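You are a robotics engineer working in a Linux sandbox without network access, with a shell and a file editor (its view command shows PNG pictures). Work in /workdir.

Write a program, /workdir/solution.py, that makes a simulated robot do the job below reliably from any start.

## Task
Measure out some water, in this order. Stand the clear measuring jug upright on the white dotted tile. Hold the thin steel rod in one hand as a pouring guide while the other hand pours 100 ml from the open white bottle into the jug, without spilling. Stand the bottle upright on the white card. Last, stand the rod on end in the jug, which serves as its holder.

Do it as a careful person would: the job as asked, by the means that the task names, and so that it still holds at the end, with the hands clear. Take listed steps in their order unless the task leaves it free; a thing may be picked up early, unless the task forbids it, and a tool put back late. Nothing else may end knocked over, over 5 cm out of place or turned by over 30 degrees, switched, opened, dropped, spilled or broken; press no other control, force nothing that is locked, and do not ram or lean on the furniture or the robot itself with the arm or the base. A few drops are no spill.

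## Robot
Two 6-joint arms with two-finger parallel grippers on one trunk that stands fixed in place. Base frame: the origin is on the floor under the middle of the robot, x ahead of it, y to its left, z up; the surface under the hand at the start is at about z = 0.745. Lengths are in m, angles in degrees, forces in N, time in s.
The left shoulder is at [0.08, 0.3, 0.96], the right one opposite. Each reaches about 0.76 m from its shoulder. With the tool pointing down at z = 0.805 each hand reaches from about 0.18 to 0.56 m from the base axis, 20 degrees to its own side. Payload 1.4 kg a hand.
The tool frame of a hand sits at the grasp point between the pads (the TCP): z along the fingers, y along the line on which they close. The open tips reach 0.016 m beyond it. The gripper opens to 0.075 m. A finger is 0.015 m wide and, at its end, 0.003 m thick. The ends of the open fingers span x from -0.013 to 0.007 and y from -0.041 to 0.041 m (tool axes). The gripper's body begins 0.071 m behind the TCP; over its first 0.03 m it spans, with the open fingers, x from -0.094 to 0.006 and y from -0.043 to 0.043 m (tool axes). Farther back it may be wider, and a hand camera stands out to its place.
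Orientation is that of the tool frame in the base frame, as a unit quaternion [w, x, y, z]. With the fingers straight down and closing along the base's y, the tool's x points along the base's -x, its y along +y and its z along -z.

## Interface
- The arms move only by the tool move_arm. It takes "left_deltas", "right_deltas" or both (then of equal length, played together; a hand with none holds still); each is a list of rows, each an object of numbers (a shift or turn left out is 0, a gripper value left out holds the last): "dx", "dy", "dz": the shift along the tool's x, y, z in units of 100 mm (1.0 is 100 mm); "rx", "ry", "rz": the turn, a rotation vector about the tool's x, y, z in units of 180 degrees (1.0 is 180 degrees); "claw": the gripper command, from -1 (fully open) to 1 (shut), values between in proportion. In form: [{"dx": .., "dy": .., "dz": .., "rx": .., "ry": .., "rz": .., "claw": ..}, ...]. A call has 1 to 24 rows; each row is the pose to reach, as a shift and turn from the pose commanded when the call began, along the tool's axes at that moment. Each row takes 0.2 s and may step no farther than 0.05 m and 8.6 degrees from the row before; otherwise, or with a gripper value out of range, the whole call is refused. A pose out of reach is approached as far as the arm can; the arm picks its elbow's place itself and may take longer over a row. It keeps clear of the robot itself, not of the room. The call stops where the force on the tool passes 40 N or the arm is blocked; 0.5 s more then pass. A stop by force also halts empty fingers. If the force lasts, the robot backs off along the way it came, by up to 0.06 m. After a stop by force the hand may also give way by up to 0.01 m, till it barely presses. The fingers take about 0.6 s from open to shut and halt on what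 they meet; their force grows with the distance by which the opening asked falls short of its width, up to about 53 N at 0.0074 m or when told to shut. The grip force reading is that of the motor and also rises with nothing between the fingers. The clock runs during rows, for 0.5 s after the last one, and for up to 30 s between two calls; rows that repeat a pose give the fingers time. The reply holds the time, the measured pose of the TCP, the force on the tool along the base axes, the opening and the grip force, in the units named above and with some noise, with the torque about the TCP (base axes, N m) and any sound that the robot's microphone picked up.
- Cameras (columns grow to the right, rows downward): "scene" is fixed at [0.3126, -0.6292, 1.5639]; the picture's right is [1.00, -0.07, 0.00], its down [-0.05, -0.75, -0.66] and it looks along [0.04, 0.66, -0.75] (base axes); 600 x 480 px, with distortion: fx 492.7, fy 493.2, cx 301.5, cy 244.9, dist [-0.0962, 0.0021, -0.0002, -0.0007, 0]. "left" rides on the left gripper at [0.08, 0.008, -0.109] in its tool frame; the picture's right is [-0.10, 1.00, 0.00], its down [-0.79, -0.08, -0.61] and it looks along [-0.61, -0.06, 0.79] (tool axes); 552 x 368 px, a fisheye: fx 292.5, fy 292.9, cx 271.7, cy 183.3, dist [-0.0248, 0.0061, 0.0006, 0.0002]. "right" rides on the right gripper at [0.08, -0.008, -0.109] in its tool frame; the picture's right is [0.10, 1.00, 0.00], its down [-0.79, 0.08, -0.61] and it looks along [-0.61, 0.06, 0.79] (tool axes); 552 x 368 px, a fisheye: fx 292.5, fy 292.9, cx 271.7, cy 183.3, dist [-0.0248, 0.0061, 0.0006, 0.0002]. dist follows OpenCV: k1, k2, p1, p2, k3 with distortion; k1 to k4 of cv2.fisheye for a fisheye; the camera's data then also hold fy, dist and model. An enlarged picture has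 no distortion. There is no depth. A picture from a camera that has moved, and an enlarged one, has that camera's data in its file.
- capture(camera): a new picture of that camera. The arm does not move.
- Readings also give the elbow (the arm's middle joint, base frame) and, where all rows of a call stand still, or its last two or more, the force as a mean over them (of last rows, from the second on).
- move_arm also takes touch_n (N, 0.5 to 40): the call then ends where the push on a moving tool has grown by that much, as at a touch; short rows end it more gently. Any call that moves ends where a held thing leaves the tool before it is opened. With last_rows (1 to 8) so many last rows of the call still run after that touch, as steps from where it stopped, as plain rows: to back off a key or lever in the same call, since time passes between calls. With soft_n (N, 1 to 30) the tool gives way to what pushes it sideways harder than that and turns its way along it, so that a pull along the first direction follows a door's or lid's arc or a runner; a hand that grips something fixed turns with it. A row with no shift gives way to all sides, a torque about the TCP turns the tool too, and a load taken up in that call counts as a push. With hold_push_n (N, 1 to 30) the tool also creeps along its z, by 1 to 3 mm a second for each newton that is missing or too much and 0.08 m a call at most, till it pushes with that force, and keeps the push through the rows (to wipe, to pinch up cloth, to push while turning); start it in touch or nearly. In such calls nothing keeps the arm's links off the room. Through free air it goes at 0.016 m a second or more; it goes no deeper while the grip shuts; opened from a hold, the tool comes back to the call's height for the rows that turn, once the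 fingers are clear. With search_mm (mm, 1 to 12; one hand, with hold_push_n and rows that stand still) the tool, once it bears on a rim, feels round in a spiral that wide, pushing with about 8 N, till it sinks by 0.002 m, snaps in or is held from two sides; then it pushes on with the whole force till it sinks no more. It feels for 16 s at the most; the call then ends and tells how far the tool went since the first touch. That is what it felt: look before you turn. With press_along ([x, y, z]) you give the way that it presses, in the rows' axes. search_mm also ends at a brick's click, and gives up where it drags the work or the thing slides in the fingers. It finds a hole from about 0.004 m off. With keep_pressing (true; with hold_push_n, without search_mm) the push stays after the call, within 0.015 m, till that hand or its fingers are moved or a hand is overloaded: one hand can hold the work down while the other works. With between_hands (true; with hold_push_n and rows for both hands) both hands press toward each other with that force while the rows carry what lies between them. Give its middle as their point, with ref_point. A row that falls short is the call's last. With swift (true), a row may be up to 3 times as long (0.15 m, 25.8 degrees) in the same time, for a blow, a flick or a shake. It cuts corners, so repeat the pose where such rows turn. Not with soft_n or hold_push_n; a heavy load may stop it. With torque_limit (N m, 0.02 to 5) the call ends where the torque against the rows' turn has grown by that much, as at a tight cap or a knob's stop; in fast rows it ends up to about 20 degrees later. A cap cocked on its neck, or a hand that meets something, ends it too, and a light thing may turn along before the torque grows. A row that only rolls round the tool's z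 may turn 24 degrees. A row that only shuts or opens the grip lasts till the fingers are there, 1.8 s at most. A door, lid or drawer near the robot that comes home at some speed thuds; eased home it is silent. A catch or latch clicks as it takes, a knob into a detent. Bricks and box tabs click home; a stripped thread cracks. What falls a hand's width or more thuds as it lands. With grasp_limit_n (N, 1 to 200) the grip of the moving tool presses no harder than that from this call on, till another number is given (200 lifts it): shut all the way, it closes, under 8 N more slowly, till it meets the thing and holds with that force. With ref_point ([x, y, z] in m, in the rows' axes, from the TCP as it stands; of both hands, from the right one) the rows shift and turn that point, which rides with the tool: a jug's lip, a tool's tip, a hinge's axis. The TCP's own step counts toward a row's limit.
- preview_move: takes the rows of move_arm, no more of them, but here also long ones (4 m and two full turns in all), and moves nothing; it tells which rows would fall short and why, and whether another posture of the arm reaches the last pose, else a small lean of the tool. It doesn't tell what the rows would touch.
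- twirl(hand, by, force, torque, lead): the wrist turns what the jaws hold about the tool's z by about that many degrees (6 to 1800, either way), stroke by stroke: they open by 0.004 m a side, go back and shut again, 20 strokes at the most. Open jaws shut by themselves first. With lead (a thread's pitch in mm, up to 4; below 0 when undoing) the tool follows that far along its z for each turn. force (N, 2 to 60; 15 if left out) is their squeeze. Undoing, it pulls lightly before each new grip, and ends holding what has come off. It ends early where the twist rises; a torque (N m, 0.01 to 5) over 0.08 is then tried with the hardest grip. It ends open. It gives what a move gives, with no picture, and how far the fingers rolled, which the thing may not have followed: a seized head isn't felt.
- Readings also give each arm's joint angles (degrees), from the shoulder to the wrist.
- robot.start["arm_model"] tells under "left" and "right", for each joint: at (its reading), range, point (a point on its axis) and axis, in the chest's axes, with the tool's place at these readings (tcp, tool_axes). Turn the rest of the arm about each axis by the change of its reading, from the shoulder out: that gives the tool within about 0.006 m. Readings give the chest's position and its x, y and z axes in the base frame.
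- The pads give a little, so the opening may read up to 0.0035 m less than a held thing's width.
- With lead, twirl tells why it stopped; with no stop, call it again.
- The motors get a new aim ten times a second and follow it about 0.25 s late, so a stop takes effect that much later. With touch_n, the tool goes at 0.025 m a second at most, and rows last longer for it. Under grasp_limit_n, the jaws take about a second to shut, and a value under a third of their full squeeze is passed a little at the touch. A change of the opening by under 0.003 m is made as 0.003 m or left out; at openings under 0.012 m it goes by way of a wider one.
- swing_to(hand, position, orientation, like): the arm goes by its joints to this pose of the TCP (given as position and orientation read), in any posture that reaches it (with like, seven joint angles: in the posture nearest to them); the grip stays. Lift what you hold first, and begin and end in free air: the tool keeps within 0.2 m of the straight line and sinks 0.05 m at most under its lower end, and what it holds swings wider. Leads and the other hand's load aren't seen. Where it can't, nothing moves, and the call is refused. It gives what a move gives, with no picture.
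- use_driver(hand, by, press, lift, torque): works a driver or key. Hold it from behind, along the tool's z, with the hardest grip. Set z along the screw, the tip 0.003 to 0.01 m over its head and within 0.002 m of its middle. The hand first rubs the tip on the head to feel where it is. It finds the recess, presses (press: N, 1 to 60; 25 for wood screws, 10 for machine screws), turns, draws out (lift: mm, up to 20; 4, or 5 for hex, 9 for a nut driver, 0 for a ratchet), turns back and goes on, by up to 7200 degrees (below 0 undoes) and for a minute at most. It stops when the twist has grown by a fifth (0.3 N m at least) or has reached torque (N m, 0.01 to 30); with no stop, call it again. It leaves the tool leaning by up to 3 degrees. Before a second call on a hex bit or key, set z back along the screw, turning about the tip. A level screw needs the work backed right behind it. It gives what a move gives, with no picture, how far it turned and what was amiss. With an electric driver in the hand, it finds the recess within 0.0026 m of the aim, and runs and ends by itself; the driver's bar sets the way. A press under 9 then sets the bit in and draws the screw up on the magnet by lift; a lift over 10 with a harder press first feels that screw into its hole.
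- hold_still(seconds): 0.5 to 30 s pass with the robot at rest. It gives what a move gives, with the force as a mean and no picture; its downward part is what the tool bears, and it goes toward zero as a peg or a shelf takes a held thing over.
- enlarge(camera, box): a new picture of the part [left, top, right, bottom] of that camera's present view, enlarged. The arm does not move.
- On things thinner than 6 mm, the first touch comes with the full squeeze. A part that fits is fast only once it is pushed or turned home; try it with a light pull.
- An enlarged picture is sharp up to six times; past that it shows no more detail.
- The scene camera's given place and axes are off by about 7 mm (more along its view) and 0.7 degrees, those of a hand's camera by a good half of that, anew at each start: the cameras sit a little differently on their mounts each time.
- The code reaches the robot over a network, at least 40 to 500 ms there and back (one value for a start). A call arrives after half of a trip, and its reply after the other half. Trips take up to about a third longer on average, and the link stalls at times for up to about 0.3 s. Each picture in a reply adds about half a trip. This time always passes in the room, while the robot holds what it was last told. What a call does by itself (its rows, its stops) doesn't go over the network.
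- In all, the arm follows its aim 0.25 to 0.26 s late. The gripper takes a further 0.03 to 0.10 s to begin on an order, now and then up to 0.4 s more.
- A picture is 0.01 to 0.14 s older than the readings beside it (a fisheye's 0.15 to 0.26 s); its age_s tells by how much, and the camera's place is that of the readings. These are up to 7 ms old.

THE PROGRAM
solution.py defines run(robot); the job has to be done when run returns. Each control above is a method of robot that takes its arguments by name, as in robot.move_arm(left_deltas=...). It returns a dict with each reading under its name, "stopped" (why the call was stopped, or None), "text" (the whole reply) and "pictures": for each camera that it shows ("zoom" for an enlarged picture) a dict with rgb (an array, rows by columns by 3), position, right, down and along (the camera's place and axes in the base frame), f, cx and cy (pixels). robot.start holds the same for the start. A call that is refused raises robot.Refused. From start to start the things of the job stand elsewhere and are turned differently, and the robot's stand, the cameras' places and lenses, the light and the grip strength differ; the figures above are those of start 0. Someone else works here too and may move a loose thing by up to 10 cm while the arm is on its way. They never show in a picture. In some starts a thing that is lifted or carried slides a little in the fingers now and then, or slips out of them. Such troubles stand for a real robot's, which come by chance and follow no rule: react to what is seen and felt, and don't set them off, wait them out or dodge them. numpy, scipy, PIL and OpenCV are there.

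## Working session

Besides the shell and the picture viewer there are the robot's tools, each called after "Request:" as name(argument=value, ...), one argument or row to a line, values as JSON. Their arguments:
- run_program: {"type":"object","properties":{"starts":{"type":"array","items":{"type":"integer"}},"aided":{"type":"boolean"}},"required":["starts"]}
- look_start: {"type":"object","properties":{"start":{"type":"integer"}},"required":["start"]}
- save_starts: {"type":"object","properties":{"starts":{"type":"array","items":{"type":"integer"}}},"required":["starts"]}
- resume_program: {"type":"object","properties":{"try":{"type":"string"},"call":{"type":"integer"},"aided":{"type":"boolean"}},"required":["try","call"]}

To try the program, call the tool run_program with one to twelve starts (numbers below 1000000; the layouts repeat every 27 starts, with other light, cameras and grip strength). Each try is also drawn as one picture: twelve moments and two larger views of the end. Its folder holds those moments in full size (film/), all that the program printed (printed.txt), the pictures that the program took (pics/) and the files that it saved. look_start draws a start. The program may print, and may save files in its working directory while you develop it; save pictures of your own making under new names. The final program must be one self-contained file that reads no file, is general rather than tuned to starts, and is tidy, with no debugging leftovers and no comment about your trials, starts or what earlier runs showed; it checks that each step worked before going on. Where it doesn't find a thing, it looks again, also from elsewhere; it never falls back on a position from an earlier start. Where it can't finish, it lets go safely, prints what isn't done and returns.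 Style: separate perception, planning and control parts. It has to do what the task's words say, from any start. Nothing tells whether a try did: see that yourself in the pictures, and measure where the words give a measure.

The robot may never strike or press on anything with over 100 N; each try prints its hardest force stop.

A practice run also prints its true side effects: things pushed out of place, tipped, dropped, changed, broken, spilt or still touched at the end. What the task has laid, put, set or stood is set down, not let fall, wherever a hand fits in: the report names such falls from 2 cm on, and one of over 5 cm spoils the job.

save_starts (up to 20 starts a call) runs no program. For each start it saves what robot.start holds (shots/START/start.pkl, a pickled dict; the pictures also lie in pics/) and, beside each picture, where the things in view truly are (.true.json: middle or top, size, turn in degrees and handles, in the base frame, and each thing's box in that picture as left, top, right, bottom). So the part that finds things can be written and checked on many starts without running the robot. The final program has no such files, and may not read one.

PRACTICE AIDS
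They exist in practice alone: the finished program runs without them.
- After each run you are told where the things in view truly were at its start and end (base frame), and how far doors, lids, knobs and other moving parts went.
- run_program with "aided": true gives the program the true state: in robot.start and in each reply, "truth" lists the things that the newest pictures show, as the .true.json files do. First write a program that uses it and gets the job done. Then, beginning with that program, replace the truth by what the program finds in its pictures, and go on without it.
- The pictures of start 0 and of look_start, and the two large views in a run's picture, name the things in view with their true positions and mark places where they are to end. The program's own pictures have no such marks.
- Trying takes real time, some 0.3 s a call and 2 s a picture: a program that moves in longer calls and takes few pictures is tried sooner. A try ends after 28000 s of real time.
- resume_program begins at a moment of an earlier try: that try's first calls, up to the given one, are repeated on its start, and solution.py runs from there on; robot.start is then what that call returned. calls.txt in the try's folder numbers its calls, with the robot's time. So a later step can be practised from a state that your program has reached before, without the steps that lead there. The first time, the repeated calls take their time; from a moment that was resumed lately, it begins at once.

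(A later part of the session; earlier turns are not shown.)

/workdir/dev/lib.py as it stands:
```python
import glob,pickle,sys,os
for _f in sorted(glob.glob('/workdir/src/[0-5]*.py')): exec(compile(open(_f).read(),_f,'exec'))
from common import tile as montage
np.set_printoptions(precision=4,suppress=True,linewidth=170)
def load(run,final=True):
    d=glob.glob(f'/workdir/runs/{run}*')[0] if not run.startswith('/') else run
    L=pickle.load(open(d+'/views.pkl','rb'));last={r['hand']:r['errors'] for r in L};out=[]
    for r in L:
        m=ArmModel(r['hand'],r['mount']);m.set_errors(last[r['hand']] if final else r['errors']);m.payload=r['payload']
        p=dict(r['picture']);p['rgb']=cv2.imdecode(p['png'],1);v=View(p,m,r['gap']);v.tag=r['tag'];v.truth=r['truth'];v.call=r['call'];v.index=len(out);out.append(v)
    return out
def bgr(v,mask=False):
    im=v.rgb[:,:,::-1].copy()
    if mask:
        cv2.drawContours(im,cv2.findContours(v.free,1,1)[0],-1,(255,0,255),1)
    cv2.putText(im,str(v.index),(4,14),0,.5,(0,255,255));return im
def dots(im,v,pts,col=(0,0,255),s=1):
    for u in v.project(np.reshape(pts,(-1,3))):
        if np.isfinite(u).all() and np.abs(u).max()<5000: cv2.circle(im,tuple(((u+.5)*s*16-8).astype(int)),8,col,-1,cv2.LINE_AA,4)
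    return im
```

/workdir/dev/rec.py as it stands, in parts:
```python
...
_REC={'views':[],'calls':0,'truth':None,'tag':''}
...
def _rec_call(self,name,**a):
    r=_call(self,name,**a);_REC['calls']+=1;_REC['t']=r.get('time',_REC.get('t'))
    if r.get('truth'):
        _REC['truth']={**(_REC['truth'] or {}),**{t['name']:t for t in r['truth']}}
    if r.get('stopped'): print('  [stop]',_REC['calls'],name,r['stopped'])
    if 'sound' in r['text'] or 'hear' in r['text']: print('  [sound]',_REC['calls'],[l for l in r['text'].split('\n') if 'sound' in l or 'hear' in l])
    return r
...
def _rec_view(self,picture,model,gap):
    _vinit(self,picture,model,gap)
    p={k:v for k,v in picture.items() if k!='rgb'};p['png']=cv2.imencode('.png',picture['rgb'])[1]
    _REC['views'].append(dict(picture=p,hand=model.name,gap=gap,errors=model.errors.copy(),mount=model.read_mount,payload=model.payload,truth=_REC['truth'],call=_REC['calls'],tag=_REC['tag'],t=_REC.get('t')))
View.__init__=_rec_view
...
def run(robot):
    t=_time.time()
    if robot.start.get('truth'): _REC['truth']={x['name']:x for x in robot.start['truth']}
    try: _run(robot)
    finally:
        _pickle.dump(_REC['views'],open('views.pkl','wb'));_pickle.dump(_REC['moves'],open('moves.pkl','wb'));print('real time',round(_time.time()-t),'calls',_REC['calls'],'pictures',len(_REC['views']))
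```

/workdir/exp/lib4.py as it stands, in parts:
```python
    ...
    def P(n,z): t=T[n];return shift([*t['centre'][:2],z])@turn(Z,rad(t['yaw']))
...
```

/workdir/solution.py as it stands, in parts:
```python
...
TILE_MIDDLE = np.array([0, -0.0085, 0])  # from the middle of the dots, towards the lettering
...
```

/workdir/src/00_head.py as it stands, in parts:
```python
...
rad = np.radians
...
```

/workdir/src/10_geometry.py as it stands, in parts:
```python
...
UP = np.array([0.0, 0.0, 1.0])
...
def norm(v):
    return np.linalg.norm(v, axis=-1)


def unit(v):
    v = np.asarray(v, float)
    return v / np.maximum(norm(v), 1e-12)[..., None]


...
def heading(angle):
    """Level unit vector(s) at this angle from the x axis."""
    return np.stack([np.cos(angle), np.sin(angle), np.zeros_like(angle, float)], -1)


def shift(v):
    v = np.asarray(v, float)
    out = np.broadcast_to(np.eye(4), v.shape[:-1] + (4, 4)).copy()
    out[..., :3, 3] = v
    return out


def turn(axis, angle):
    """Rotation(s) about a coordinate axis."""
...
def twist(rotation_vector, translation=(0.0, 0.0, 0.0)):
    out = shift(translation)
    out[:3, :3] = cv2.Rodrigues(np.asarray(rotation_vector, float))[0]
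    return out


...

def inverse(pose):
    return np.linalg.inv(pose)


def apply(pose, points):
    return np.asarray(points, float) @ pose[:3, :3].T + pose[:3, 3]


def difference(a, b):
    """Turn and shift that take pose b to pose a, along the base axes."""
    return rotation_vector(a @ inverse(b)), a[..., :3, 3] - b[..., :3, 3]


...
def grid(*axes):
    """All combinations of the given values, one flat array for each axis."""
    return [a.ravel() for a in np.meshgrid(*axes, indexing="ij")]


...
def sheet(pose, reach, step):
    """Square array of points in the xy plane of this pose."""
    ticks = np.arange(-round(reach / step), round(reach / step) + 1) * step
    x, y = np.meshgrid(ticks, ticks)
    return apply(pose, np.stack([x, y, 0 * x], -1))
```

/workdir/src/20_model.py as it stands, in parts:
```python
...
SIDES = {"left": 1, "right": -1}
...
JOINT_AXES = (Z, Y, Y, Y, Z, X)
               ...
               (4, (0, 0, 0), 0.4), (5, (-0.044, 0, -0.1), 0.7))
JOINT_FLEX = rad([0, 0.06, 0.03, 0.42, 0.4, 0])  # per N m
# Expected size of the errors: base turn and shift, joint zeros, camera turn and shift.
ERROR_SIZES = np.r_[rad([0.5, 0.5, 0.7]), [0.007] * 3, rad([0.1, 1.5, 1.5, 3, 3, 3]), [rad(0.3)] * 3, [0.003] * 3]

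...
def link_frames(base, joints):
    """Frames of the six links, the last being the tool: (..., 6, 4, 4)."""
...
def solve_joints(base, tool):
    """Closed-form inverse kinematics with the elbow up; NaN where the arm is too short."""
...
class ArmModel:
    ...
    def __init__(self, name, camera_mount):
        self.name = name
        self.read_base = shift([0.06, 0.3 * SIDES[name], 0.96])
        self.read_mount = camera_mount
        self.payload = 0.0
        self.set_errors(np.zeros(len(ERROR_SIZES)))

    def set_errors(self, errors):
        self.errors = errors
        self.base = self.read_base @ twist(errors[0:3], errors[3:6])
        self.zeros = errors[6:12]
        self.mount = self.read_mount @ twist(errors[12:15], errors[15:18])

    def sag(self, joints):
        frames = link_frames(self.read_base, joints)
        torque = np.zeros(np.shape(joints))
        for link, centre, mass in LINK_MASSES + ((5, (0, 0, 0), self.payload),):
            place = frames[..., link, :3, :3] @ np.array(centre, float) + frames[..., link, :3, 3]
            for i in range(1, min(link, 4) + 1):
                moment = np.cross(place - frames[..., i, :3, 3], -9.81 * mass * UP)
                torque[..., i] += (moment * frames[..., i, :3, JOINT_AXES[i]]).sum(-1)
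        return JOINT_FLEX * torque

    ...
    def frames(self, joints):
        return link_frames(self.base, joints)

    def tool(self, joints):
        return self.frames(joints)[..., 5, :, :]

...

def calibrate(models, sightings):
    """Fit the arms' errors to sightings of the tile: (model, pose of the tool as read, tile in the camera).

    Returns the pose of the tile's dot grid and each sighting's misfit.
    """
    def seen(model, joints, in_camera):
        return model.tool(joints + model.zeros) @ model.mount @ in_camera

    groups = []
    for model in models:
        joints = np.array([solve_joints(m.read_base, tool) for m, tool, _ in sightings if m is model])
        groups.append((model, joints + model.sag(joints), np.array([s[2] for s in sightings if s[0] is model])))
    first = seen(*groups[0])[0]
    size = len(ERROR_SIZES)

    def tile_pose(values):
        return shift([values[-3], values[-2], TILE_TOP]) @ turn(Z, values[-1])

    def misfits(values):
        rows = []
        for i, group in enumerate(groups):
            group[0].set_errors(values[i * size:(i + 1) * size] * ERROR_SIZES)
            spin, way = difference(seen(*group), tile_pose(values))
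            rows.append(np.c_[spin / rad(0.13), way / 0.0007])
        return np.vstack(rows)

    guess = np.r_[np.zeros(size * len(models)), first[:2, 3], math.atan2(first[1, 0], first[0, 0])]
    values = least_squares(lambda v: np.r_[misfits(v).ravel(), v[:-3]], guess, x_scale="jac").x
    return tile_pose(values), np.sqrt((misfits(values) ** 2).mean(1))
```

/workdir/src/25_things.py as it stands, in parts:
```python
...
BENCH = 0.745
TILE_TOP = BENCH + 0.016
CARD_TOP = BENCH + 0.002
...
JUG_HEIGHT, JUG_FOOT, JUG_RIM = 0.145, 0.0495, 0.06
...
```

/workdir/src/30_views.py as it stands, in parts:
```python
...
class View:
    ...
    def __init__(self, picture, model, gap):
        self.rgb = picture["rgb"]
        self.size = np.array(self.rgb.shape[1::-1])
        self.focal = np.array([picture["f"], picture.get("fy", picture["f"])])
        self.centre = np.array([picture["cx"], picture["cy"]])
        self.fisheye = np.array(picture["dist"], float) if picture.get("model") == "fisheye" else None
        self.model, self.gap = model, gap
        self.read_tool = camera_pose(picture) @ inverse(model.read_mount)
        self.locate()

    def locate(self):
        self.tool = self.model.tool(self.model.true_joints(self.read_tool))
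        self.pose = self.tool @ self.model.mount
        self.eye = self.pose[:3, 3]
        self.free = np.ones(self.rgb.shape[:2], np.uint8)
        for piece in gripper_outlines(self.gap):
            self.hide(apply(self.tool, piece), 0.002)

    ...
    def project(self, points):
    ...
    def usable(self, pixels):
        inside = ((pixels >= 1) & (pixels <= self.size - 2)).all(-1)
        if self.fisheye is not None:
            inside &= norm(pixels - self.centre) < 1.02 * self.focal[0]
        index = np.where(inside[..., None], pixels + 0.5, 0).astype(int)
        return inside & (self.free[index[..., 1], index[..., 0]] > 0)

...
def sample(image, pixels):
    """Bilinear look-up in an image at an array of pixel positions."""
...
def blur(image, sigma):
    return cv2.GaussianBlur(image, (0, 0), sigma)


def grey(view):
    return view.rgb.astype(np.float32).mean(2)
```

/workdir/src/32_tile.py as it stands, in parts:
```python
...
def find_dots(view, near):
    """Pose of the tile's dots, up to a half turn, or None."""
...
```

```bash
cd /workdir/dev; cat > cal5.py <<'EOF'
from cal4 import *
def fit2(g,extra):
    m=g['m'];q=g['q']+m.sag(g['q']);n=dict(none=0,pos=6,links=12,flex=5,lag=6,sgn=5,gain=6,axes=10,sin=12)
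    N=sum(n[e] for e in extra)
    def r(v):
        m.set_errors(v[:18]*ERROR_SIZES);qq=q+m.zeros;k=18;P={}
        for e in extra: P[e]=v[k:k+n[e]];k+=n[e]
        if 'flex' in P: qq=qq+g['tau']*np.r_[0,P['flex']]*rad([0,.1,.1,.3,.5,1])
        if 'sgn' in P: qq=qq+np.tanh(g['tau']/.05)*np.r_[0,P['sgn']]*rad(.3)
        if 'lag' in P: qq=qq+g['lag']*P['lag']*.5
        if 'gain' in P: qq=qq+(q-q.mean(0))*P['gain']*.01
        if 'sin' in P: qq=qq+(np.sin(2*q)*P['sin'][:6]+np.cos(2*q)*P['sin'][6:])*rad(.3)
        F=m.frames(qq);T=F[:,5].copy()
        if 'pos' in P: T[:,:3,3]=m.tool(qq+P['pos']*rad(2))[:,:3,3]
        if 'links' in P:
            for i in range(4): T[:,:3,3]+=F[:,i,:3,:3]@(P['links'][3*i:3*i+3]*.004)
        if 'axes' in P:
            for i in range(5):
                w=np.insert(P['axes'][2*i:2*i+2],JOINT_AXES[i],0)*rad(.5);T=F[:,i]@twist(w)@inverse(F[:,i])@T
        a,b=difference(T@m.mount@g['cam'],g['T']);return np.r_[np.c_[a/rad(.13),b/.0007].ravel(),v*.3]
    s=least_squares(r,np.zeros(18+N));res=s.fun[:-18-N].reshape(-1,6)
    return s.x,res,np.sqrt((res**2).sum()/(res.size-17-N))
if __name__=='__main__':
  for ex in (['none'],['pos'],['links'],['flex'],['sgn'],['lag'],['gain'],['axes'],['sin']):
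    R=[fit2(g,ex) for g in G];print(ex,np.array([r[2] for r in R]).round(2))
    X=np.array([r[0][18:] for r in R]);print('    mean',X.mean(0).round(2),'\n    sd  ',X.std(0).round(2))
EOF
time python3 cal5.py
```

```text
['none'] [1.06 1.14 1.79 2.44 0.94 0.89 0.78 0.83 1.1  0.98 2.81 1.19 0.92 1.2  0.89 1.13]
    mean [] 
    sd   []
['pos'] [1.15 1.22 1.8  2.78 0.94 0.92 0.8  0.88 1.16 1.03 2.88 1.28 0.85 1.19 0.95 1.22]
    mean [ 0.05 -0.12  0.11 -0.08 -0.05 -0.19] 
    sd   [0.14 0.13 0.19 0.34 0.13 0.6 ]
['links'] [1.28 1.19 2.31 3.56 0.93 0.82 0.85 0.89 1.23 0.98 2.91 1.12 1.02 1.3  0.99 1.3 ]
    mean [-0.35  0.01  0.14 -0.22  0.01 -0.02  0.35  0.01 -0.14  0.53  0.01  0.16] 
    sd   [1.05 0.07 0.47 0.15 0.07 0.37 0.52 0.07 0.47 1.12 0.07 0.46]
['flex'] [0.91 1.05 1.56 2.14 0.91 0.77 0.75 0.76 1.07 0.83 2.5  1.03 0.94 1.17 0.91 1.15]
    mean [-0.22  0.04 -0.55  0.56  0.03] 
    sd   [0.2  1.56 0.88 1.46 0.28]
['sgn'] [0.85 0.77 1.59 1.95 0.97 0.89 0.63 0.74 0.94 0.7  2.7  1.   0.95 0.98 0.9  1.19]
    mean [0.19 0.06 0.09 0.61 0.11] 
    sd   [0.39 0.05 1.57 0.5  0.2 ]
['lag'] [1.16 1.25 2.05 2.95 0.72 0.62 0.74 0.56 0.67 0.55 1.46 0.88 0.65 1.05 0.57 0.79]
    mean [-0.66 -0.16 -0.05  0.02 -0.14 -0.1 ] 
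    sd   [0.51 0.15 0.15 0.14 0.26 0.39]
['gain'] [1.01 1.1  1.46 2.03 0.92 0.71 0.71 0.75 1.05 0.81 2.55 0.93 0.93 1.15 0.91 1.1 ]
    mean [-0.11 -0.39 -0.04  0.29 -0.33 -0.  ] 
    sd   [0.45 0.61 0.42 0.39 0.6  0.1 ]
['axes'] [1.08 1.21 1.75 2.47 0.84 0.86 0.66 0.76 1.07 1.08 1.76 1.32 0.39 1.06 0.83 0.91]
    mean [ 0.07 -0.05 -0.19  0.23 -0.2   0.25  0.25 -0.55 -0.25  0.07] 
    sd   [0.83 1.05 0.68 0.72 0.86 0.7  0.65 2.58 1.33 0.38]
['sin'] [1.   0.88 1.26 1.06 0.9  0.79 0.66 0.7  0.88 0.82 2.41 0.96 0.91 1.   0.97 1.07]
    mean [ 0.29 -0.37  0.07 -0.17 -0.76 -0.42  0.02  0.52  0.03 -0.22 -0.18 -0.17] 
    sd   [1.37 0.77 0.49 1.24 0.97 1.   0.52 0.7  0.71 0.94 0.76 0.5 ]
real	0m8.276s
user	0m8.426s
sys	0m0.028s
```

```bash
cd /workdir/dev; cat > cal6.py <<'EOF'
from cal5 import *
for k in (2,3,10,15):
    g=G[k];x,res,s=fit2(g,['none']);m=g['m'];print(g['d'][-8:],m.name,s)
    true=g['T']@inverse(g['cam'])@inverse(m.read_mount);read=link_frames(m.read_base,g['q'])[:,5];a,b=difference(true,read)
    for i in range(len(a)): print('  q',np.degrees(g['q'][i]).round(0),'rot',np.degrees(a[i]).round(1),'pos',(b[i]*1e3).round(0),'res',res[i].round(1),'lag',np.degrees(g['lag'][i,0]).round(1))
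EOF
time python3 cal6.py
```

```text
8_start0 left 1.788700987706593
  q [-47.  -1. 111.  43.   9. -19.] rot [5.4 3.2 0. ] pos [ 1. 23. -8.] res [ 0.9 -0.9 -0.1  1.   1.6 -1.9] lag 0.0
  q [ -3.  54.  87.  64. -65. -70.] rot [ 2.1  5.7 -1.6] pos [14. -2.  5.] res [-0.5  2.7  1.8  1.2  1.7 -1.5] lag 0.0
  q [-12.  24. 141. -34. -65. -75.] rot [2.6 6.1 0.9] pos [ 13.   3. -11.] res [-0.4  0.4 -1.  -2.1 -0.8 -1. ] lag 0.0
  q [ -57.   20.  158.  -61.   22. -109.] rot [6.2 3.3 0.8] pos [ 13.  10. -28.] res [-1.1 -3.4  0.8  0.9 -1.7  1.9] lag 0.0
  q [-68.  61.  34.  83.  30.  -5.] rot [ 6.1  0.7 -0.5] pos [11. 26.  3.] res [ 2.3  1.7 -1.6 -0.6 -0.5  1. ] lag 0.0
  q [-42.  36.  86.  66. -32. 107.] rot [ 5.3  3.8 -1. ] pos [12. 22. -3.] res [-0.1  0.7  1.6  0.7  1.   0.7] lag 0.0
  q [-43.   0. 150. -28. -31.  89.] rot [5.2 4.4 0.6] pos [ 19.  19. -29.] res [-1.1 -1.1 -1.4 -1.2 -1.3  0.9] lag 0.0
8_start0 right 2.4383173178837154
  q [ 1. 20. 91. 75. 32. 14.] rot [ 0.3 -3.8 -0.8] pos [ 5.  3. -8.] res [ 0.9 -0.3  0.6 -0.3  1.5  2.2] lag 0.0
  q [ 60.  50.  52.  83. -23.  80.] rot [ 2.6 -1.4 -1.2] pos [  2.   8. -12.] res [-1.8 -0.3  1.3  0.7 -0.5 -1. ] lag 0.0
  q [ 71. -36. 161.   7. -38.  97.] rot [ 2.8 -0.9  0.6] pos [-4.  6.  9.] res [-1.5 -1.4 -1.3  1.7 -0.6  0.2] lag 0.0
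  q [-22. -46. 168.  23.  55.  59.] rot [-0.8 -4.1 -0. ] pos [ 2. -3.  5.] res [ 0.3  0.3  2.1 -2.6 -1.5  0.3] lag 0.0
  q [  77.   34.   83.   68.  -20. -104.] rot [ 3.2 -0.9 -1. ] pos [-16.   6. -16.] res [-2.9 -1.2  1.9  1.7 -0.1 -0.7] lag 0.0
  q [ 103.  -33.  158.   49.  -46. -106.] rot [2.2 0.1 0.3] pos [-17.   5. -11.] res [ 5.   2.9 -4.5 -1.1  1.1 -1. ] lag 0.0
start103 left 2.807085378660852
  q [-24.  -4.  99.  75. -13.  19.] rot [-2.6 -6.  -3.4] pos [-3. -8.  6.] res [ 1.9  1.9 -0.1 -1.3  0.4  0.9] lag -0.2
  q [-55. -22. 118.  58.  30.  -0.] rot [-2.5 -2.9 -3.4] pos [-15. -16.  10.] res [-0.9 -0.3  0.7  1.   0.1  0.5] lag -0.2
  q [-69.  32.  66.  83.  29.  81.] rot [-2.7 -0.7 -2.7] pos [-18. -17.   2.] res [-2.3  0.4 -1.1 -1.6 -2.1 -1.5] lag -0.3
  q [-58.  -1. 108.  79.  29. 100.] rot [-2.9 -1.1 -2.9] pos [-16. -17.   3.] res [-1.6 -2.2  1.4  3.9  2.3  1.7] lag -0.5
  q [-56. -35. 137.  37.  21.  87.] rot [-1.9 -3.5 -2.9] pos [-17. -11.  17.] res [-1.1  0.5 -0.7 -1.4  0.1 -1.8] lag -0.3
  q [  4. -20. 122.  54. -35. 113.] rot [ 1.6 -7.  -3. ] pos [-7.  2. 16.] res [ 0.2  0.9 -0.6 -0.7 -0.3  2.7] lag -0.2
  q [ -4. -27. 127.  54. -20. -99.] rot [ 1.2 -7.3 -2.6] pos [-7.  0. 15.] res [-0.3  1.7 -1.9 -2.5 -2.   0.6] lag -0.1
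  q [ -51.   -4.  100.   73.   17. -100.] rot [-2.8 -3.7 -3.5] pos [-10. -16.  10.] res [-1.   0.7  1.  -1.2 -0.5  0.7] lag -0.2
  q [ -60.   30.   60.   81.   33. -114.] rot [-2.  -2.6 -2.9] pos [-14. -18.   9.] res [-3.4  1.4 -1.  -2.  -5.2 -2.1] lag -0.2
  q [ -47.  -72.  155.   38.   26. -114.] rot [-2.1 -4.3 -2.2] pos [-19.  -5.  24.] res [ 8.5 -4.9  2.3  5.9  7.2 -1.6] lag -2.9
start105 right 1.131367266254132
  q [19. 19. 79. 78. 13. 38.] rot [-2.   3.7 -1.4] pos [-1. -3.  3.] res [ 0.7  0.5 -2.1 -0.1 -0.6  0.7] lag -0.4
  q [ 54.  31.  59.  77. -12.  92.] rot [-4.2  2.6 -1.7] pos [  3. -12.  -8.] res [ 0.4  0.1  0.3  1.1  0.4 -0.1] lag 0.1
  q [ 17.  12.  98.  54.  29. 110.] rot [-1.5  4.5 -1.2] pos [ 2. -4. -3.] res [-0.5 -0.  -0.5 -0.5 -0.9 -0.6] lag -0.3
  q [ 40. -14. 123.  22.   8.  77.] rot [-3.   3.8 -1.3] pos [  3.  -9. -14.] res [-1.5 -0.6  1.9 -1.1  0.4 -0.6] lag 0.3
  q [ 36.  18.  78.  81.  11. -75.] rot [-2.6  3.3 -1.7] pos [ -0. -10.  -0.] res [ 0.5 -0.4 -0.6 -0.8  0.3  0.5] lag -0.3
  q [ 66.  14.  93.  57. -25. -91.] rot [-3.9  1.9 -1.4] pos [  8. -14.  -9.] res [ 0.3 -0.2  1.2 -0.4  1.1  1. ] lag 0.3
  q [  65.  -19.  128.   41.  -21. -108.] rot [-3.8  2.2 -0.8] pos [  6. -12. -11.] res [ 0.4 -1.  -1.1  2.7 -0.9  0.2] lag -0.1
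  q [ 61.  42.  42.  84. -20. -89.] rot [-3.8  1.9 -1.5] pos [  6. -14.  -7.] res [-0.2  1.6  1.  -0.8  0.2 -1.1] lag 0.3
real	0m0.555s
user	0m0.705s
sys	0m0.043s
```

```bash
cd /workdir/dev; cat > cal7.py <<'EOF'
from cal5 import *
ims=[]
for g in G[4:]:
    keep=np.abs(g['lag']).max(1)<rad(1.6)
    for k in ('q','lag','cam','tau'): g[k]=g[k][keep]
    x,res,s=fit2(g,['lag','sgn']);m=g['m']
    V=[v for v in load(g['d']) if v.model.name==m.name and v.fisheye is not None]
    im=np.percentile([v.rgb.mean(2) for v in V],70,axis=0).astype(np.float32)
    v=V[0];v.model=m;v.locate();row=[]
    for side in (-1,1):
        # rectify on plane x=0.006 (tool) round the tip
        P=v.tool@shift([.006,side*v.gap/2,.016])@turn(Y,math.pi/2)
        r=sample(im,v.project(sheet(P,.012,.0002)));r=np.dstack([np.clip(r/r.max()*255,0,255).astype(np.uint8)]*3);r[60,:]=r[:,60]=(0,0,255);row.append(r)
    ims.append(np.vstack(row))
montage(ims,12,'a.png',1)
EOF
time python3 cal7.py
```

```text
real	0m5.575s
user	0m5.640s
sys	0m0.124s
```

View /workdir/dev/a.png

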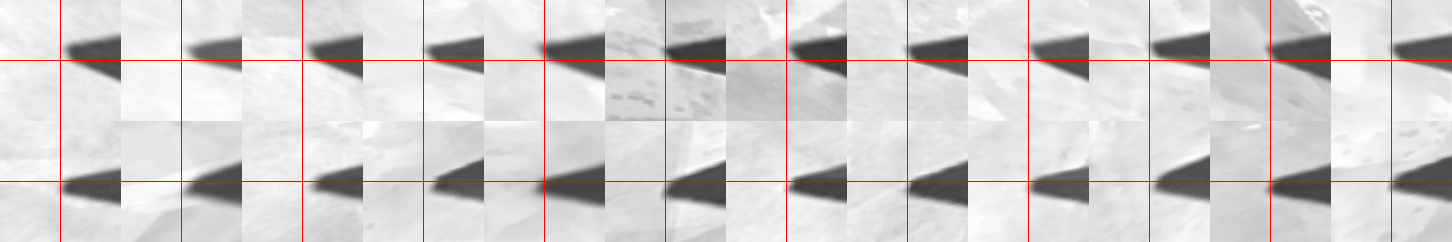

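```bash
cd /workdir/dev; cat > cal8.py <<'EOF'
from cal4 import *
for g in G:
    keep=(np.abs(g['lag']).max(1)<rad(1.6))&(np.abs(g['q'][:,0])<rad(100))
    for k in ('q','lag','cam','tau'): g[k]=g[k][keep]
def res(g,v,c):
    m=g['m'];m.set_errors(v*ERROR_SIZES);q=g['q']+m.zeros+g['tau']*rad(np.r_[0,c[:5]])+np.tanh(g['tau']/.05)*rad(np.r_[0,c[5:10]])+np.tanh(g['lag']/rad(.2))*rad(c[10:16])
    a,b=difference(m.tool(q)@m.mount@g['cam'],g['T']);return np.r_[np.c_[a/rad(.13),b/.0007].ravel(),v*np.r_[1,1,1,.3,.3,.3,[1]*12]]
from scipy.sparse import lil_matrix
for name,mask in (('all',np.ones(16)),('nolag',np.r_[np.ones(10),np.zeros(6)]),('few',np.r_[1,1,1,1,0,1,0,1,1,0,np.zeros(6)])):
    n=len(G);sizes=[len(g['q'])*6+18 for g in G];S=lil_matrix((sum(sizes)+16,18*n+16));k=0
    for i,s in enumerate(sizes): S[k:k+s,18*i:18*i+18]=1;k+=s
    S[:,-16:]=1
    f=lambda v:np.r_[np.concatenate([res(g,v[18*i:18*i+18],v[-16:]*mask) for i,g in enumerate(G)]),v[-16:]*2]
    s=least_squares(f,np.zeros(18*n+16),jac_sparsity=S,x_scale='jac',max_nfev=15)
    print(name,s.cost,'flex',s.x[-16:-11].round(3),'sgn',s.x[-11:-6].round(3),'lag',s.x[-6:].round(3));X=s.x[:-16].reshape(n,18)*ERROR_SIZES*np.r_[[57.3]*3,[1e3]*3,[57.3]*9,[1e3]*3]
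    print('  mean',X.mean(0).round(1),'\n  sd  ',X.std(0).round(1))
# friction
for d in sorted(glob.glob('/workdir/runs/012*')):
    mv=pickle.load(open(d+'/moves.pkl','rb'))
    for h in SIDES:
        M=[y for y in mv if y['hand']==h and len(y['cmd'])>3 and len(y['cmd'])<24]
        lag=np.degrees([y['cmd'][-1]-y['q'] for y in M]);vel=np.degrees([y['cmd'][-1]-y['cmd'][-3] for y in M])
        print(d[-3:],h[0],'lag*sign',np.median(lag*np.sign(vel),0).round(2),'mad',np.median(np.abs(lag*np.sign(vel)-np.median(lag*np.sign(vel),0)),0).round(2),'bias',np.median(lag-np.sign(vel)*np.median(lag*np.sign(vel),0),0).round(2))
EOF
time python3 cal8.py
```

```text
all 248.0697190752871 flex [ 0.036 -0.049  0.386  0.072  0.223] sgn [ 0.217  0.282  0.124  0.156 -0.047] lag [-0.166 -0.023 -0.008 -0.    -0.022 -0.055]
  mean [-0.1 -0.9 -0.2  0.3  0.3 -1.7 -0.  -0.   0.2 -0.3  0.2  0.6 -0.1 -0.   0.  -0.7 -0.1  1.7] 
  sd   [ 0.2  0.3  0.5 11.9  2.5  2.6  0.   0.3  0.5  2.8  1.5  2.6  0.2  0.2  0.1  2.3  2.3  4.8]
nolag 342.3287528688568 flex [ 0.037 -0.054  0.397 -0.053  0.199] sgn [ 0.215  0.438  0.123  0.173 -0.026] lag [0. 0. 0. 0. 0. 0.]
  mean [-0.  -0.9 -0.2  0.5  0.4 -0.9 -0.  -0.1  0.3 -0.4  0.2  0.6 -0.1 -0.   0.  -0.7 -0.3  1.9] 
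  sd   [ 0.2  0.3  0.5 11.8  2.6  2.7  0.   0.3  0.5  2.8  1.5  2.6  0.2  0.2  0.1  2.4  2.3  5. ]
few 350.00368508933917 flex [ 0.036 -0.047  0.39  -0.09   0.   ] sgn [0.214 0.    0.12  0.171 0.   ] lag [0. 0. 0. 0. 0. 0.]
  mean [-0.  -0.9 -0.2  0.5  0.4 -1.1 -0.  -0.1  0.6 -0.4  0.2  0.6 -0.1 -0.   0.  -0.7 -0.2  2. ] 
  sd   [ 0.2  0.3  0.5 11.8  2.6  2.7  0.   0.3  0.5  2.7  1.5  2.6  0.2  0.2  0.1  2.4  2.3  5. ]
100 l lag*sign [0.28 0.51 0.6  0.43 0.37 0.28] mad [0.12 0.18 0.21 0.1  0.11 0.16] bias [-0.    0.    0.   -0.01  0.08 -0.05]
100 r lag*sign [0.21 0.44 0.46 0.32 0.48 0.42] mad [0.13 0.11 0.14 0.16 0.07 0.23] bias [-0.12 -0.05 -0.   -0.01  0.02 -0.1 ]
101 l lag*sign [0.16 0.29 0.47 0.24 0.38 0.26] mad [0.08 0.12 0.15 0.11 0.16 0.18] bias [ 0.    0.06 -0.14  0.02  0.02  0.04]
101 r lag*sign [0.13 0.47 0.4  0.38 0.32 0.24] mad [0.09 0.22 0.19 0.19 0.13 0.05] bias [-0.01  0.17 -0.19 -0.06  0.05 -0.02]
102 l lag*sign [0.2  0.76 0.54 0.38 0.39 0.29] mad [0.1  0.24 0.29 0.21 0.06 0.1 ] bias [ 0.02  0.04 -0.25  0.1  -0.04 -0.  ]
102 r lag*sign [0.33 0.41 0.23 0.13 0.36 0.34] mad [0.11 0.13 0.17 0.11 0.19 0.19] bias [ 0.02 -0.1   0.1  -0.03 -0.09  0.06]
103 l lag*sign [ 0.11  0.24  0.25 -0.05  0.36  0.3 ] mad [0.18 0.23 0.29 0.28 0.13 0.13] bias [-0.17 -0.05  0.12  0.09  0.06 -0.12]
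103 r lag*sign [0.19 0.43 0.39 0.3  0.35 0.33] mad [0.13 0.19 0.27 0.22 0.16 0.16] bias [ 0.    0.05 -0.23  0.04  0.16 -0.16]
104 l lag*sign [0.26 0.43 0.49 0.36 0.24 0.28] mad [0.18 0.22 0.31 0.23 0.09 0.17] bias [-0.15 -0.18  0.13 -0.12  0.08 -0.09]
104 r lag*sign [0.17 0.33 0.41 0.41 0.29 0.38] mad [0.17 0.11 0.16 0.17 0.19 0.27] bias [-0.09  0.05 -0.    0.08  0.03 -0.16]
105 l lag*sign [0.22 0.52 0.66 0.47 0.4  0.29] mad [0.08 0.16 0.14 0.19 0.08 0.17] bias [ 0.05  0.12  0.   -0.05 -0.04  0.  ]
105 r lag*sign [0.32 0.54 0.35 0.33 0.49 0.27] mad [0.06 0.18 0.2  0.22 0.15 0.14] bias [-0.02 -0.1   0.11  0.   -0.02 -0.04]
real	0m7.481s
user	0m7.607s
sys	0m0.056s
```

```bash
cd /workdir && python3 - <<'EOF'
p='/workdir/src/20_model.py';s=open(p).read()
s=s.replace('''JOINT_FLEX = rad([0, 0.06, 0.03, 0.42, 0.4, 0])  # per N m
''','''JOINT_FLEX = rad([0, 0.036, 0, 0.39, 0, 0])  # per N m
JOINT_PLAY = rad([0, 0.21, 0.2, 0.12, 0.17, 0])
''').replace('''ERROR_SIZES = np.r_[rad([0.5, 0.5, 0.7]), [0.007] * 3, rad([0.1, 1.5, 1.5, 3, 3, 3]), [rad(0.3)] * 3, [0.003] * 3]''','''ERROR_SIZES = np.r_[rad([0.3, 1, 0.6]), 0.014, 0.004, 0.004, rad([0.1, 0.6, 0.8, 3, 2, 3]),
                    rad([0.3, 0.3, 0.3]), 0.003, 0.003, 0.005]''').replace("        self.payload = 0.0\n","").replace(" + ((5, (0, 0, 0), self.payload),)","").replace("return JOINT_FLEX * torque","return JOINT_FLEX * torque + JOINT_PLAY * np.tanh(torque / 0.08)")
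a=s.index('def calibrate')
s=s[:a]+'''def calibrate(models, sightings):
    """Fit the arms' errors to sightings of the tile's dots, each a view and the pose found in it.

    Returns the pose of the dots, up to a half turn, and each sighting's misfit.
    """
    first = sightings[0][1]
    joints, in_camera = [], []
    for view, pose in sightings:
        read = solve_joints(view.model.read_base, view.read_tool)
        joints.append(read + view.model.sag(read))
        in_camera.append(inverse(view.pose) @ pose @ turn(Z, 0.0 if pose[:3, 0] @ first[:3, 0] > 0 else math.pi))
    joints, in_camera = np.array(joints), np.array(in_camera)

    def dots_pose(values):
        return shift([values[-3], values[-2], TILE_TOP]) @ turn(Z, values[-1])

    def misfits(values):
        rows = np.zeros((len(sightings), 6))
        for model, errors in zip(models, values[:-3].reshape(len(models), -1)):
            model.set_errors(errors * ERROR_SIZES)
            own = np.array([view.model is model for view, _ in sightings])
            spin, way = difference(model.tool(joints[own] + model.zeros) @ model.mount @ in_camera[own], dots_pose(values))
            rows[own] = np.c_[spin / rad(0.13), way / 0.0007]
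        return rows

    guess = np.r_[np.zeros(len(ERROR_SIZES) * len(models)), first[:2, 3], yaw_of(first)]
    values = least_squares(lambda v: np.r_[misfits(v).ravel(), v[:-3]], guess, x_scale="jac").x
    return dots_pose(values), np.sqrt((misfits(values) ** 2).mean(1))


'''
open(p,'w').write(s)
p='/workdir/src/10_geometry.py';s=open(p).read()
s=s.replace('def inverse(pose):','''def yaw_of(pose):
    return math.atan2(pose[1, 0], pose[0, 0])


def inverse(pose):''');open(p,'w').write(s)
p='/workdir/dev/rec.py';s=open(p).read();s=s.replace('payload=model.payload,','');s=s.replace("_REC['truth']={**(_REC['truth'] or {}),**{t['name']:t for t in r['truth']}}","_REC['truth']={**(_REC['truth'] or {}),**{t['name']:dict(t,call=_REC['calls']) for t in r['truth']}}");open(p,'w').write(s)
p='/workdir/dev/lib.py';s=open(p).read();s=s.replace(";m.payload=r['payload']","");open(p,'w').write(s)
EOF
cd dev; python3 -c "
from lib import *
ims=[]
for s in (101,102):
    V=load(f'012_start{s}');ims+=[bgr(V[i],1) for i in (0,1,3,4,5,6)]
montage(ims,3,'a.png',.85)
"
```

```text
(no output)
```

View /workdir/dev/a.png

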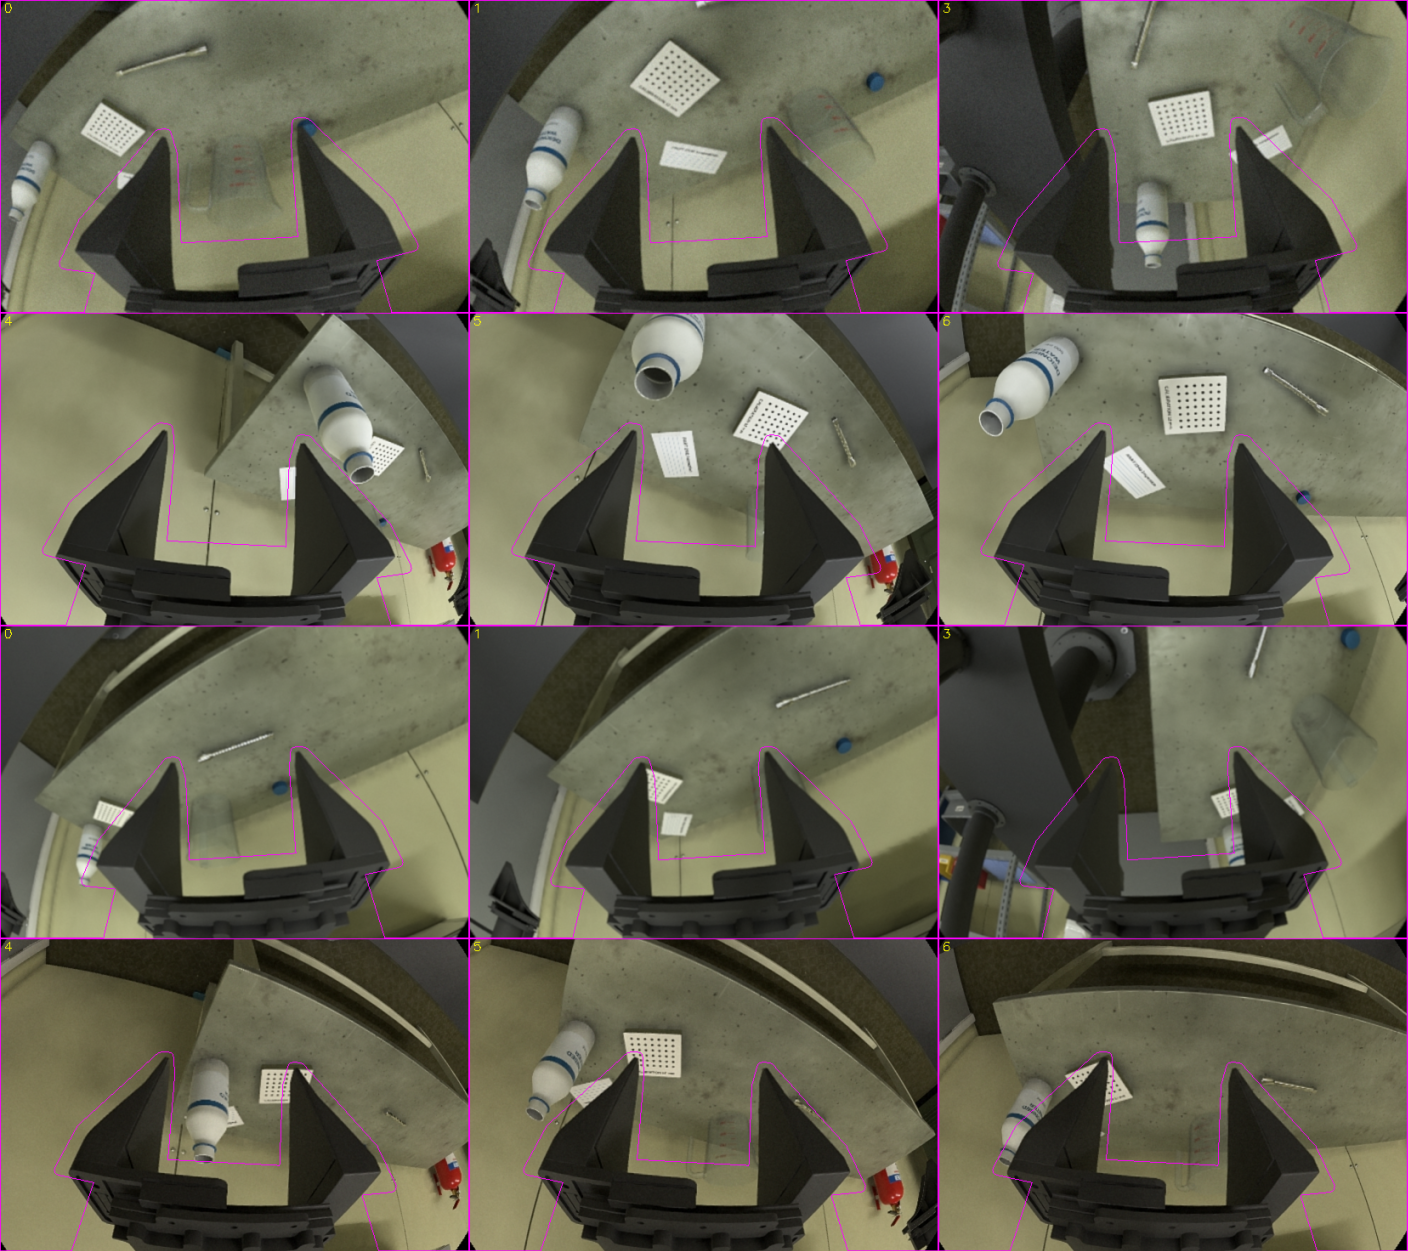

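```bash
cd /workdir && cat > src/34_outlines.py <<'EOF'
# ======================================================================================
# Perception: matching the outlines of round things
# ======================================================================================

def edge_field(view, spread):
    """Direction of the edges as a doubled angle, faint edges counting almost as much as strong ones."""
    if spread not in view.fields:
        light = blur(np.log(grey(view) + 12), 1.0 if view.fisheye is not None else 1.5)
        dx, dy = cv2.Scharr(light, cv2.CV_32F, 1, 0), cv2.Scharr(light, cv2.CV_32F, 0, 1)
        power = dx * dx + dy * dy
        noise = 10 * np.percentile(power[view.free > 0], 35) + 1e-6
        view.fields[spread] = blur(np.dstack([dx * dx - dy * dy, 2 * dx * dy]) / (power + noise)[..., None], spread)
    return view.fields[spread]


@dataclass
class Lathe:
    """A thing that is round about its z axis."""
    sides: tuple  # straight stretches of its outline: radius, height, radius, height, number of points
    rims: tuple = ()  # circles: radius, height, number of points, whether the far half shows too

    def outline(self, eyes):
        """Points (n, m, 3) on the outline seen from these places, and the outline's direction there."""
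        distance, azimuth = norm(eyes[:, :2])[:, None], np.arctan2(eyes[:, 1], eyes[:, 0])[:, None]
        points, tangents = [], []
        for r0, z0, r1, z1, count in self.sides:
            slope, share = (r1 - r0) / (z1 - z0), (np.arange(count) + 0.5)[:, None] / count
            half = np.arccos(np.clip((r0 + slope * (eyes[:, 2:] - z0)) / distance, -1, 1))
            for out in (heading(azimuth - half), heading(azimuth + half)):
                points.append((r0 + share * (r1 - r0)) * out + (z0 + share * (z1 - z0)) * UP)
                tangents.append(np.broadcast_to(slope * out + UP, points[-1].shape))
        for radius, height, count, whole in self.rims:
            angles = azimuth + ((np.arange(count) + 0.5) / count - 0.5) * (2 * math.pi if whole else rad(140))
            points.append(radius * heading(angles) + height * UP)
            tangents.append(heading(angles + math.pi / 2))
        return np.concatenate(points, 1), np.concatenate(tangents, 1)


def edge_match(view, points, tangents, blur_size):
    """For each row of points: the summed agreement with the picture's edges, and how many points show."""
    pixels = view.project(points)
    along = np.nan_to_num(unit(view.project(points + 0.001 * tangents) - pixels))
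    spread = blur_size * view.focal[0] / norm(points.reshape(-1, 3).mean(0) - view.eye)
    edges = sample(edge_field(view, max(0.5, 2 ** (round(2 * math.log2(spread)) / 2))), pixels)
    match = edges[..., 0] * (along[..., 1] ** 2 - along[..., 0] ** 2) - edges[..., 1] * 2 * along[..., 0] * along[..., 1]
    shows = view.usable(pixels)
    return (match * shows).sum(-1), shows.sum(-1)


def outline_score(shape, poses, views, blur_size):
    """Mean agreement of the pictures with the shape at each of the poses; what is hidden counts against it."""
    total, shown = 0.0, 0
    for view in views:
        turns, places = poses[:, :3, :3], poses[:, :3, 3]
        points, tangents = shape.outline(((view.eye - places)[:, None] @ turns)[:, 0])
        back = np.swapaxes(turns, 1, 2)
        match, count = edge_match(view, points @ back + places[:, None], tangents @ back, blur_size)
        total, shown = total + match, shown + count
    return total / (shown + 0.25 * points.shape[1] * math.sqrt(len(views)))


def refine(score, guess, reach, rounds=7, count=150):
    """Narrow down on the values that score best. score takes rows of values and the share of the reach left."""
    random, guess, reach = np.random.default_rng(0), np.array(guess, float), np.array(reach, float)
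    for share in 0.62 ** np.arange(rounds):
        trials = guess + np.vstack([0 * reach, share * reach * random.uniform(-1, 1, (count, len(guess)))])
        scores = score(trials, share)
        guess = trials[np.argsort(-scores)[:max(1, round(6 - 5 * share))]].mean(0)
    return guess, scores.max()


EOF
python3 - <<'EOF'
p='/workdir/src/30_views.py';s=open(p).read()
s=s.replace("        self.model, self.gap = model, gap\n","        self.model, self.gap, self.fields = model, gap, {}\n");open(p,'w').write(s)
p='/workdir/dev/lib.py';s=open(p).read()
s+='''
def true_pose(T,name):
    n=dict(jug='measuring jug',tile='calibration tile',bottle='water bottle',card='index card',rod='extension bar',cap='bottle cap')[name];t=T[n]
    z=dict(tile=TILE_TOP,card=CARD_TOP,rod=BENCH+.008,cap=BENCH).get(name,t['foot_top_z'][0])
    P=shift([*t['centre'][:2],z])@turn(Z,rad(t['yaw']))
    return P@shift([-.0143,0,0]) if name=='jug' else P
def loadcal(run):
    """views recalibrated with the present code, gauge shifted onto the truth"""
    d=glob.glob(f'/workdir/runs/{run}*')[0] if not run.startswith('/') else run
    V=load(d,False);M={}
    for v in V: v.model=M.setdefault(v.model.name,v.model)
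    T={}
    for v in V[::-1]: T.update(v.truth or {})
    f=d+'/recal.pkl'
    if not os.path.exists(f):
        for m in M.values(): m.set_errors(np.zeros(18))
        S=[];c=true_pose(T,'tile')[:3,3]
        for v in V:
            if v.tag=='cal' and v.fisheye is None:
                v.locate();P=find_dots(v,c)
                if P is not None: S.append((v,P))
        P,mis=calibrate(list(M.values()),S)
        if mis.max()>2.5:
            S.pop(mis.argmax());P,mis=calibrate(list(M.values()),S)
        off=min([apply(P,s*TILE_MIDDLE)-c for s in (1,-1)],key=lambda o:-1) if math.cos(yaw_of(P)-yaw_of(true_pose(T,'tile')))>0 else apply(P,-TILE_MIDDLE)-c
        print('gauge',off.round(4),mis.max().round(1))
        for m in M.values(): m.errors[3:6]-=off
        pickle.dump({h:m.errors for h,m in M.items()},open(f,'wb'))
    for h,e in pickle.load(open(f,'rb')).items(): M[h].set_errors(e)
    for v in V: v.locate()
    return V,T
def heat(a,lo=None,hi=None):
    lo=np.nanmin(a) if lo is None else lo;hi=np.nanmax(a) if hi is None else hi
    return cv2.applyColorMap(np.clip(np.nan_to_num((a-lo)/(hi-lo))*255,0,255).astype(np.uint8),cv2.COLORMAP_INFERNO)
'''
open(p,'w').write(s)
EOF
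cd dev; cat > j1.py <<'EOF'
from lib import *
import time
JUG=Lathe(((JUG_FOOT,0,JUG_RIM,JUG_HEIGHT,12),),((JUG_RIM,JUG_HEIGHT,20,True),(JUG_FOOT,0.002,12,True)))
BOT=Lathe(((.034,.01,.034,.12,10),),((.034,.098,6,False),(.034,.110,6,False),(.034,0.002,6,False),(.015,.188,8,True)))
ims=[]
for s in range(100,106):
    V,T=loadcal(f'012_start{s}');W=[v for v in V if v.fisheye is not None]
    e=T['bottle cap']['centre'][0]-.34;xs,ys=np.arange(e,e+.42,.005),np.arange(-.42,.45,.005);x,y=grid(xs,ys);P=shift(np.c_[x,y,0*x+BENCH]);row=[]
    for n,sh in (('jug',JUG),('bottle',BOT)):
        t=time.time();S=outline_score(sh,P,W,.002);k=S.argmax();far=norm(P[:,:2,3]-P[k,:2,3])>.03
        v,sc=refine(lambda a,sh_:outline_score(sh,shift(np.c_[a,0*a[:,0]+BENCH]),W,.001),P[k,:2,3],[.005,.005],4,30)
        print(s,n,f'{time.time()-t:.1f}s',S[k].round(2),'second',S[far].max().round(2),'err',((v-true_pose(T,n)[:2,3])*1e3).round(1),sc.round(2))
        row.append(heat(S.reshape(len(xs),-1),0,.4))
    ims.append(np.vstack(row))
montage(ims,6,'a.png',1.3)
EOF
python3 j1.py
```

```text
gauge [-0.0087  0.0005  0.    ] 1.4
100 jug 9.0s 0.21 second 0.16 err [-0.6  1.1] 0.26
100 bottle 6.7s 0.51 second 0.16 err [ 4.9 -1.5] 0.57
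gauge [-0.0029  0.0017  0.    ] 0.9
101 jug 8.7s 0.21 second 0.12 err [-0.5  0.9] 0.27
101 bottle 7.3s 0.5 second 0.16 err [ 1.6 -1.7] 0.57
gauge [0.0007 0.003  0.    ] 1.4
102 jug 9.0s 0.3 second 0.14 err [-0.7  0.1] 0.36
102 bottle 7.0s 0.55 second 0.16 err [ 0.9 -1.1] 0.65
gauge [ 0.0128 -0.0048  0.    ] 1.2
103 jug 9.0s 0.25 second 0.13 err [-0.7 -2.6] 0.32
103 bottle 6.9s 0.49 second 0.17 err [-2.1 -0.3] 0.55
gauge [ 0.0104 -0.0013  0.    ] 1.3
104 jug 8.9s 0.29 second 0.13 err [ 1.1 -1.9] 0.37
104 bottle 6.7s 0.52 second 0.13 err [ 1.7 -1.8] 0.59
gauge [-0.0065 -0.0004  0.    ] 1.4
105 jug 8.3s 0.28 second 0.14 err [1.3 0.3] 0.35
105 bottle 6.6s 0.48 second 0.13 err [ 1.1 -0.5] 0.56
```

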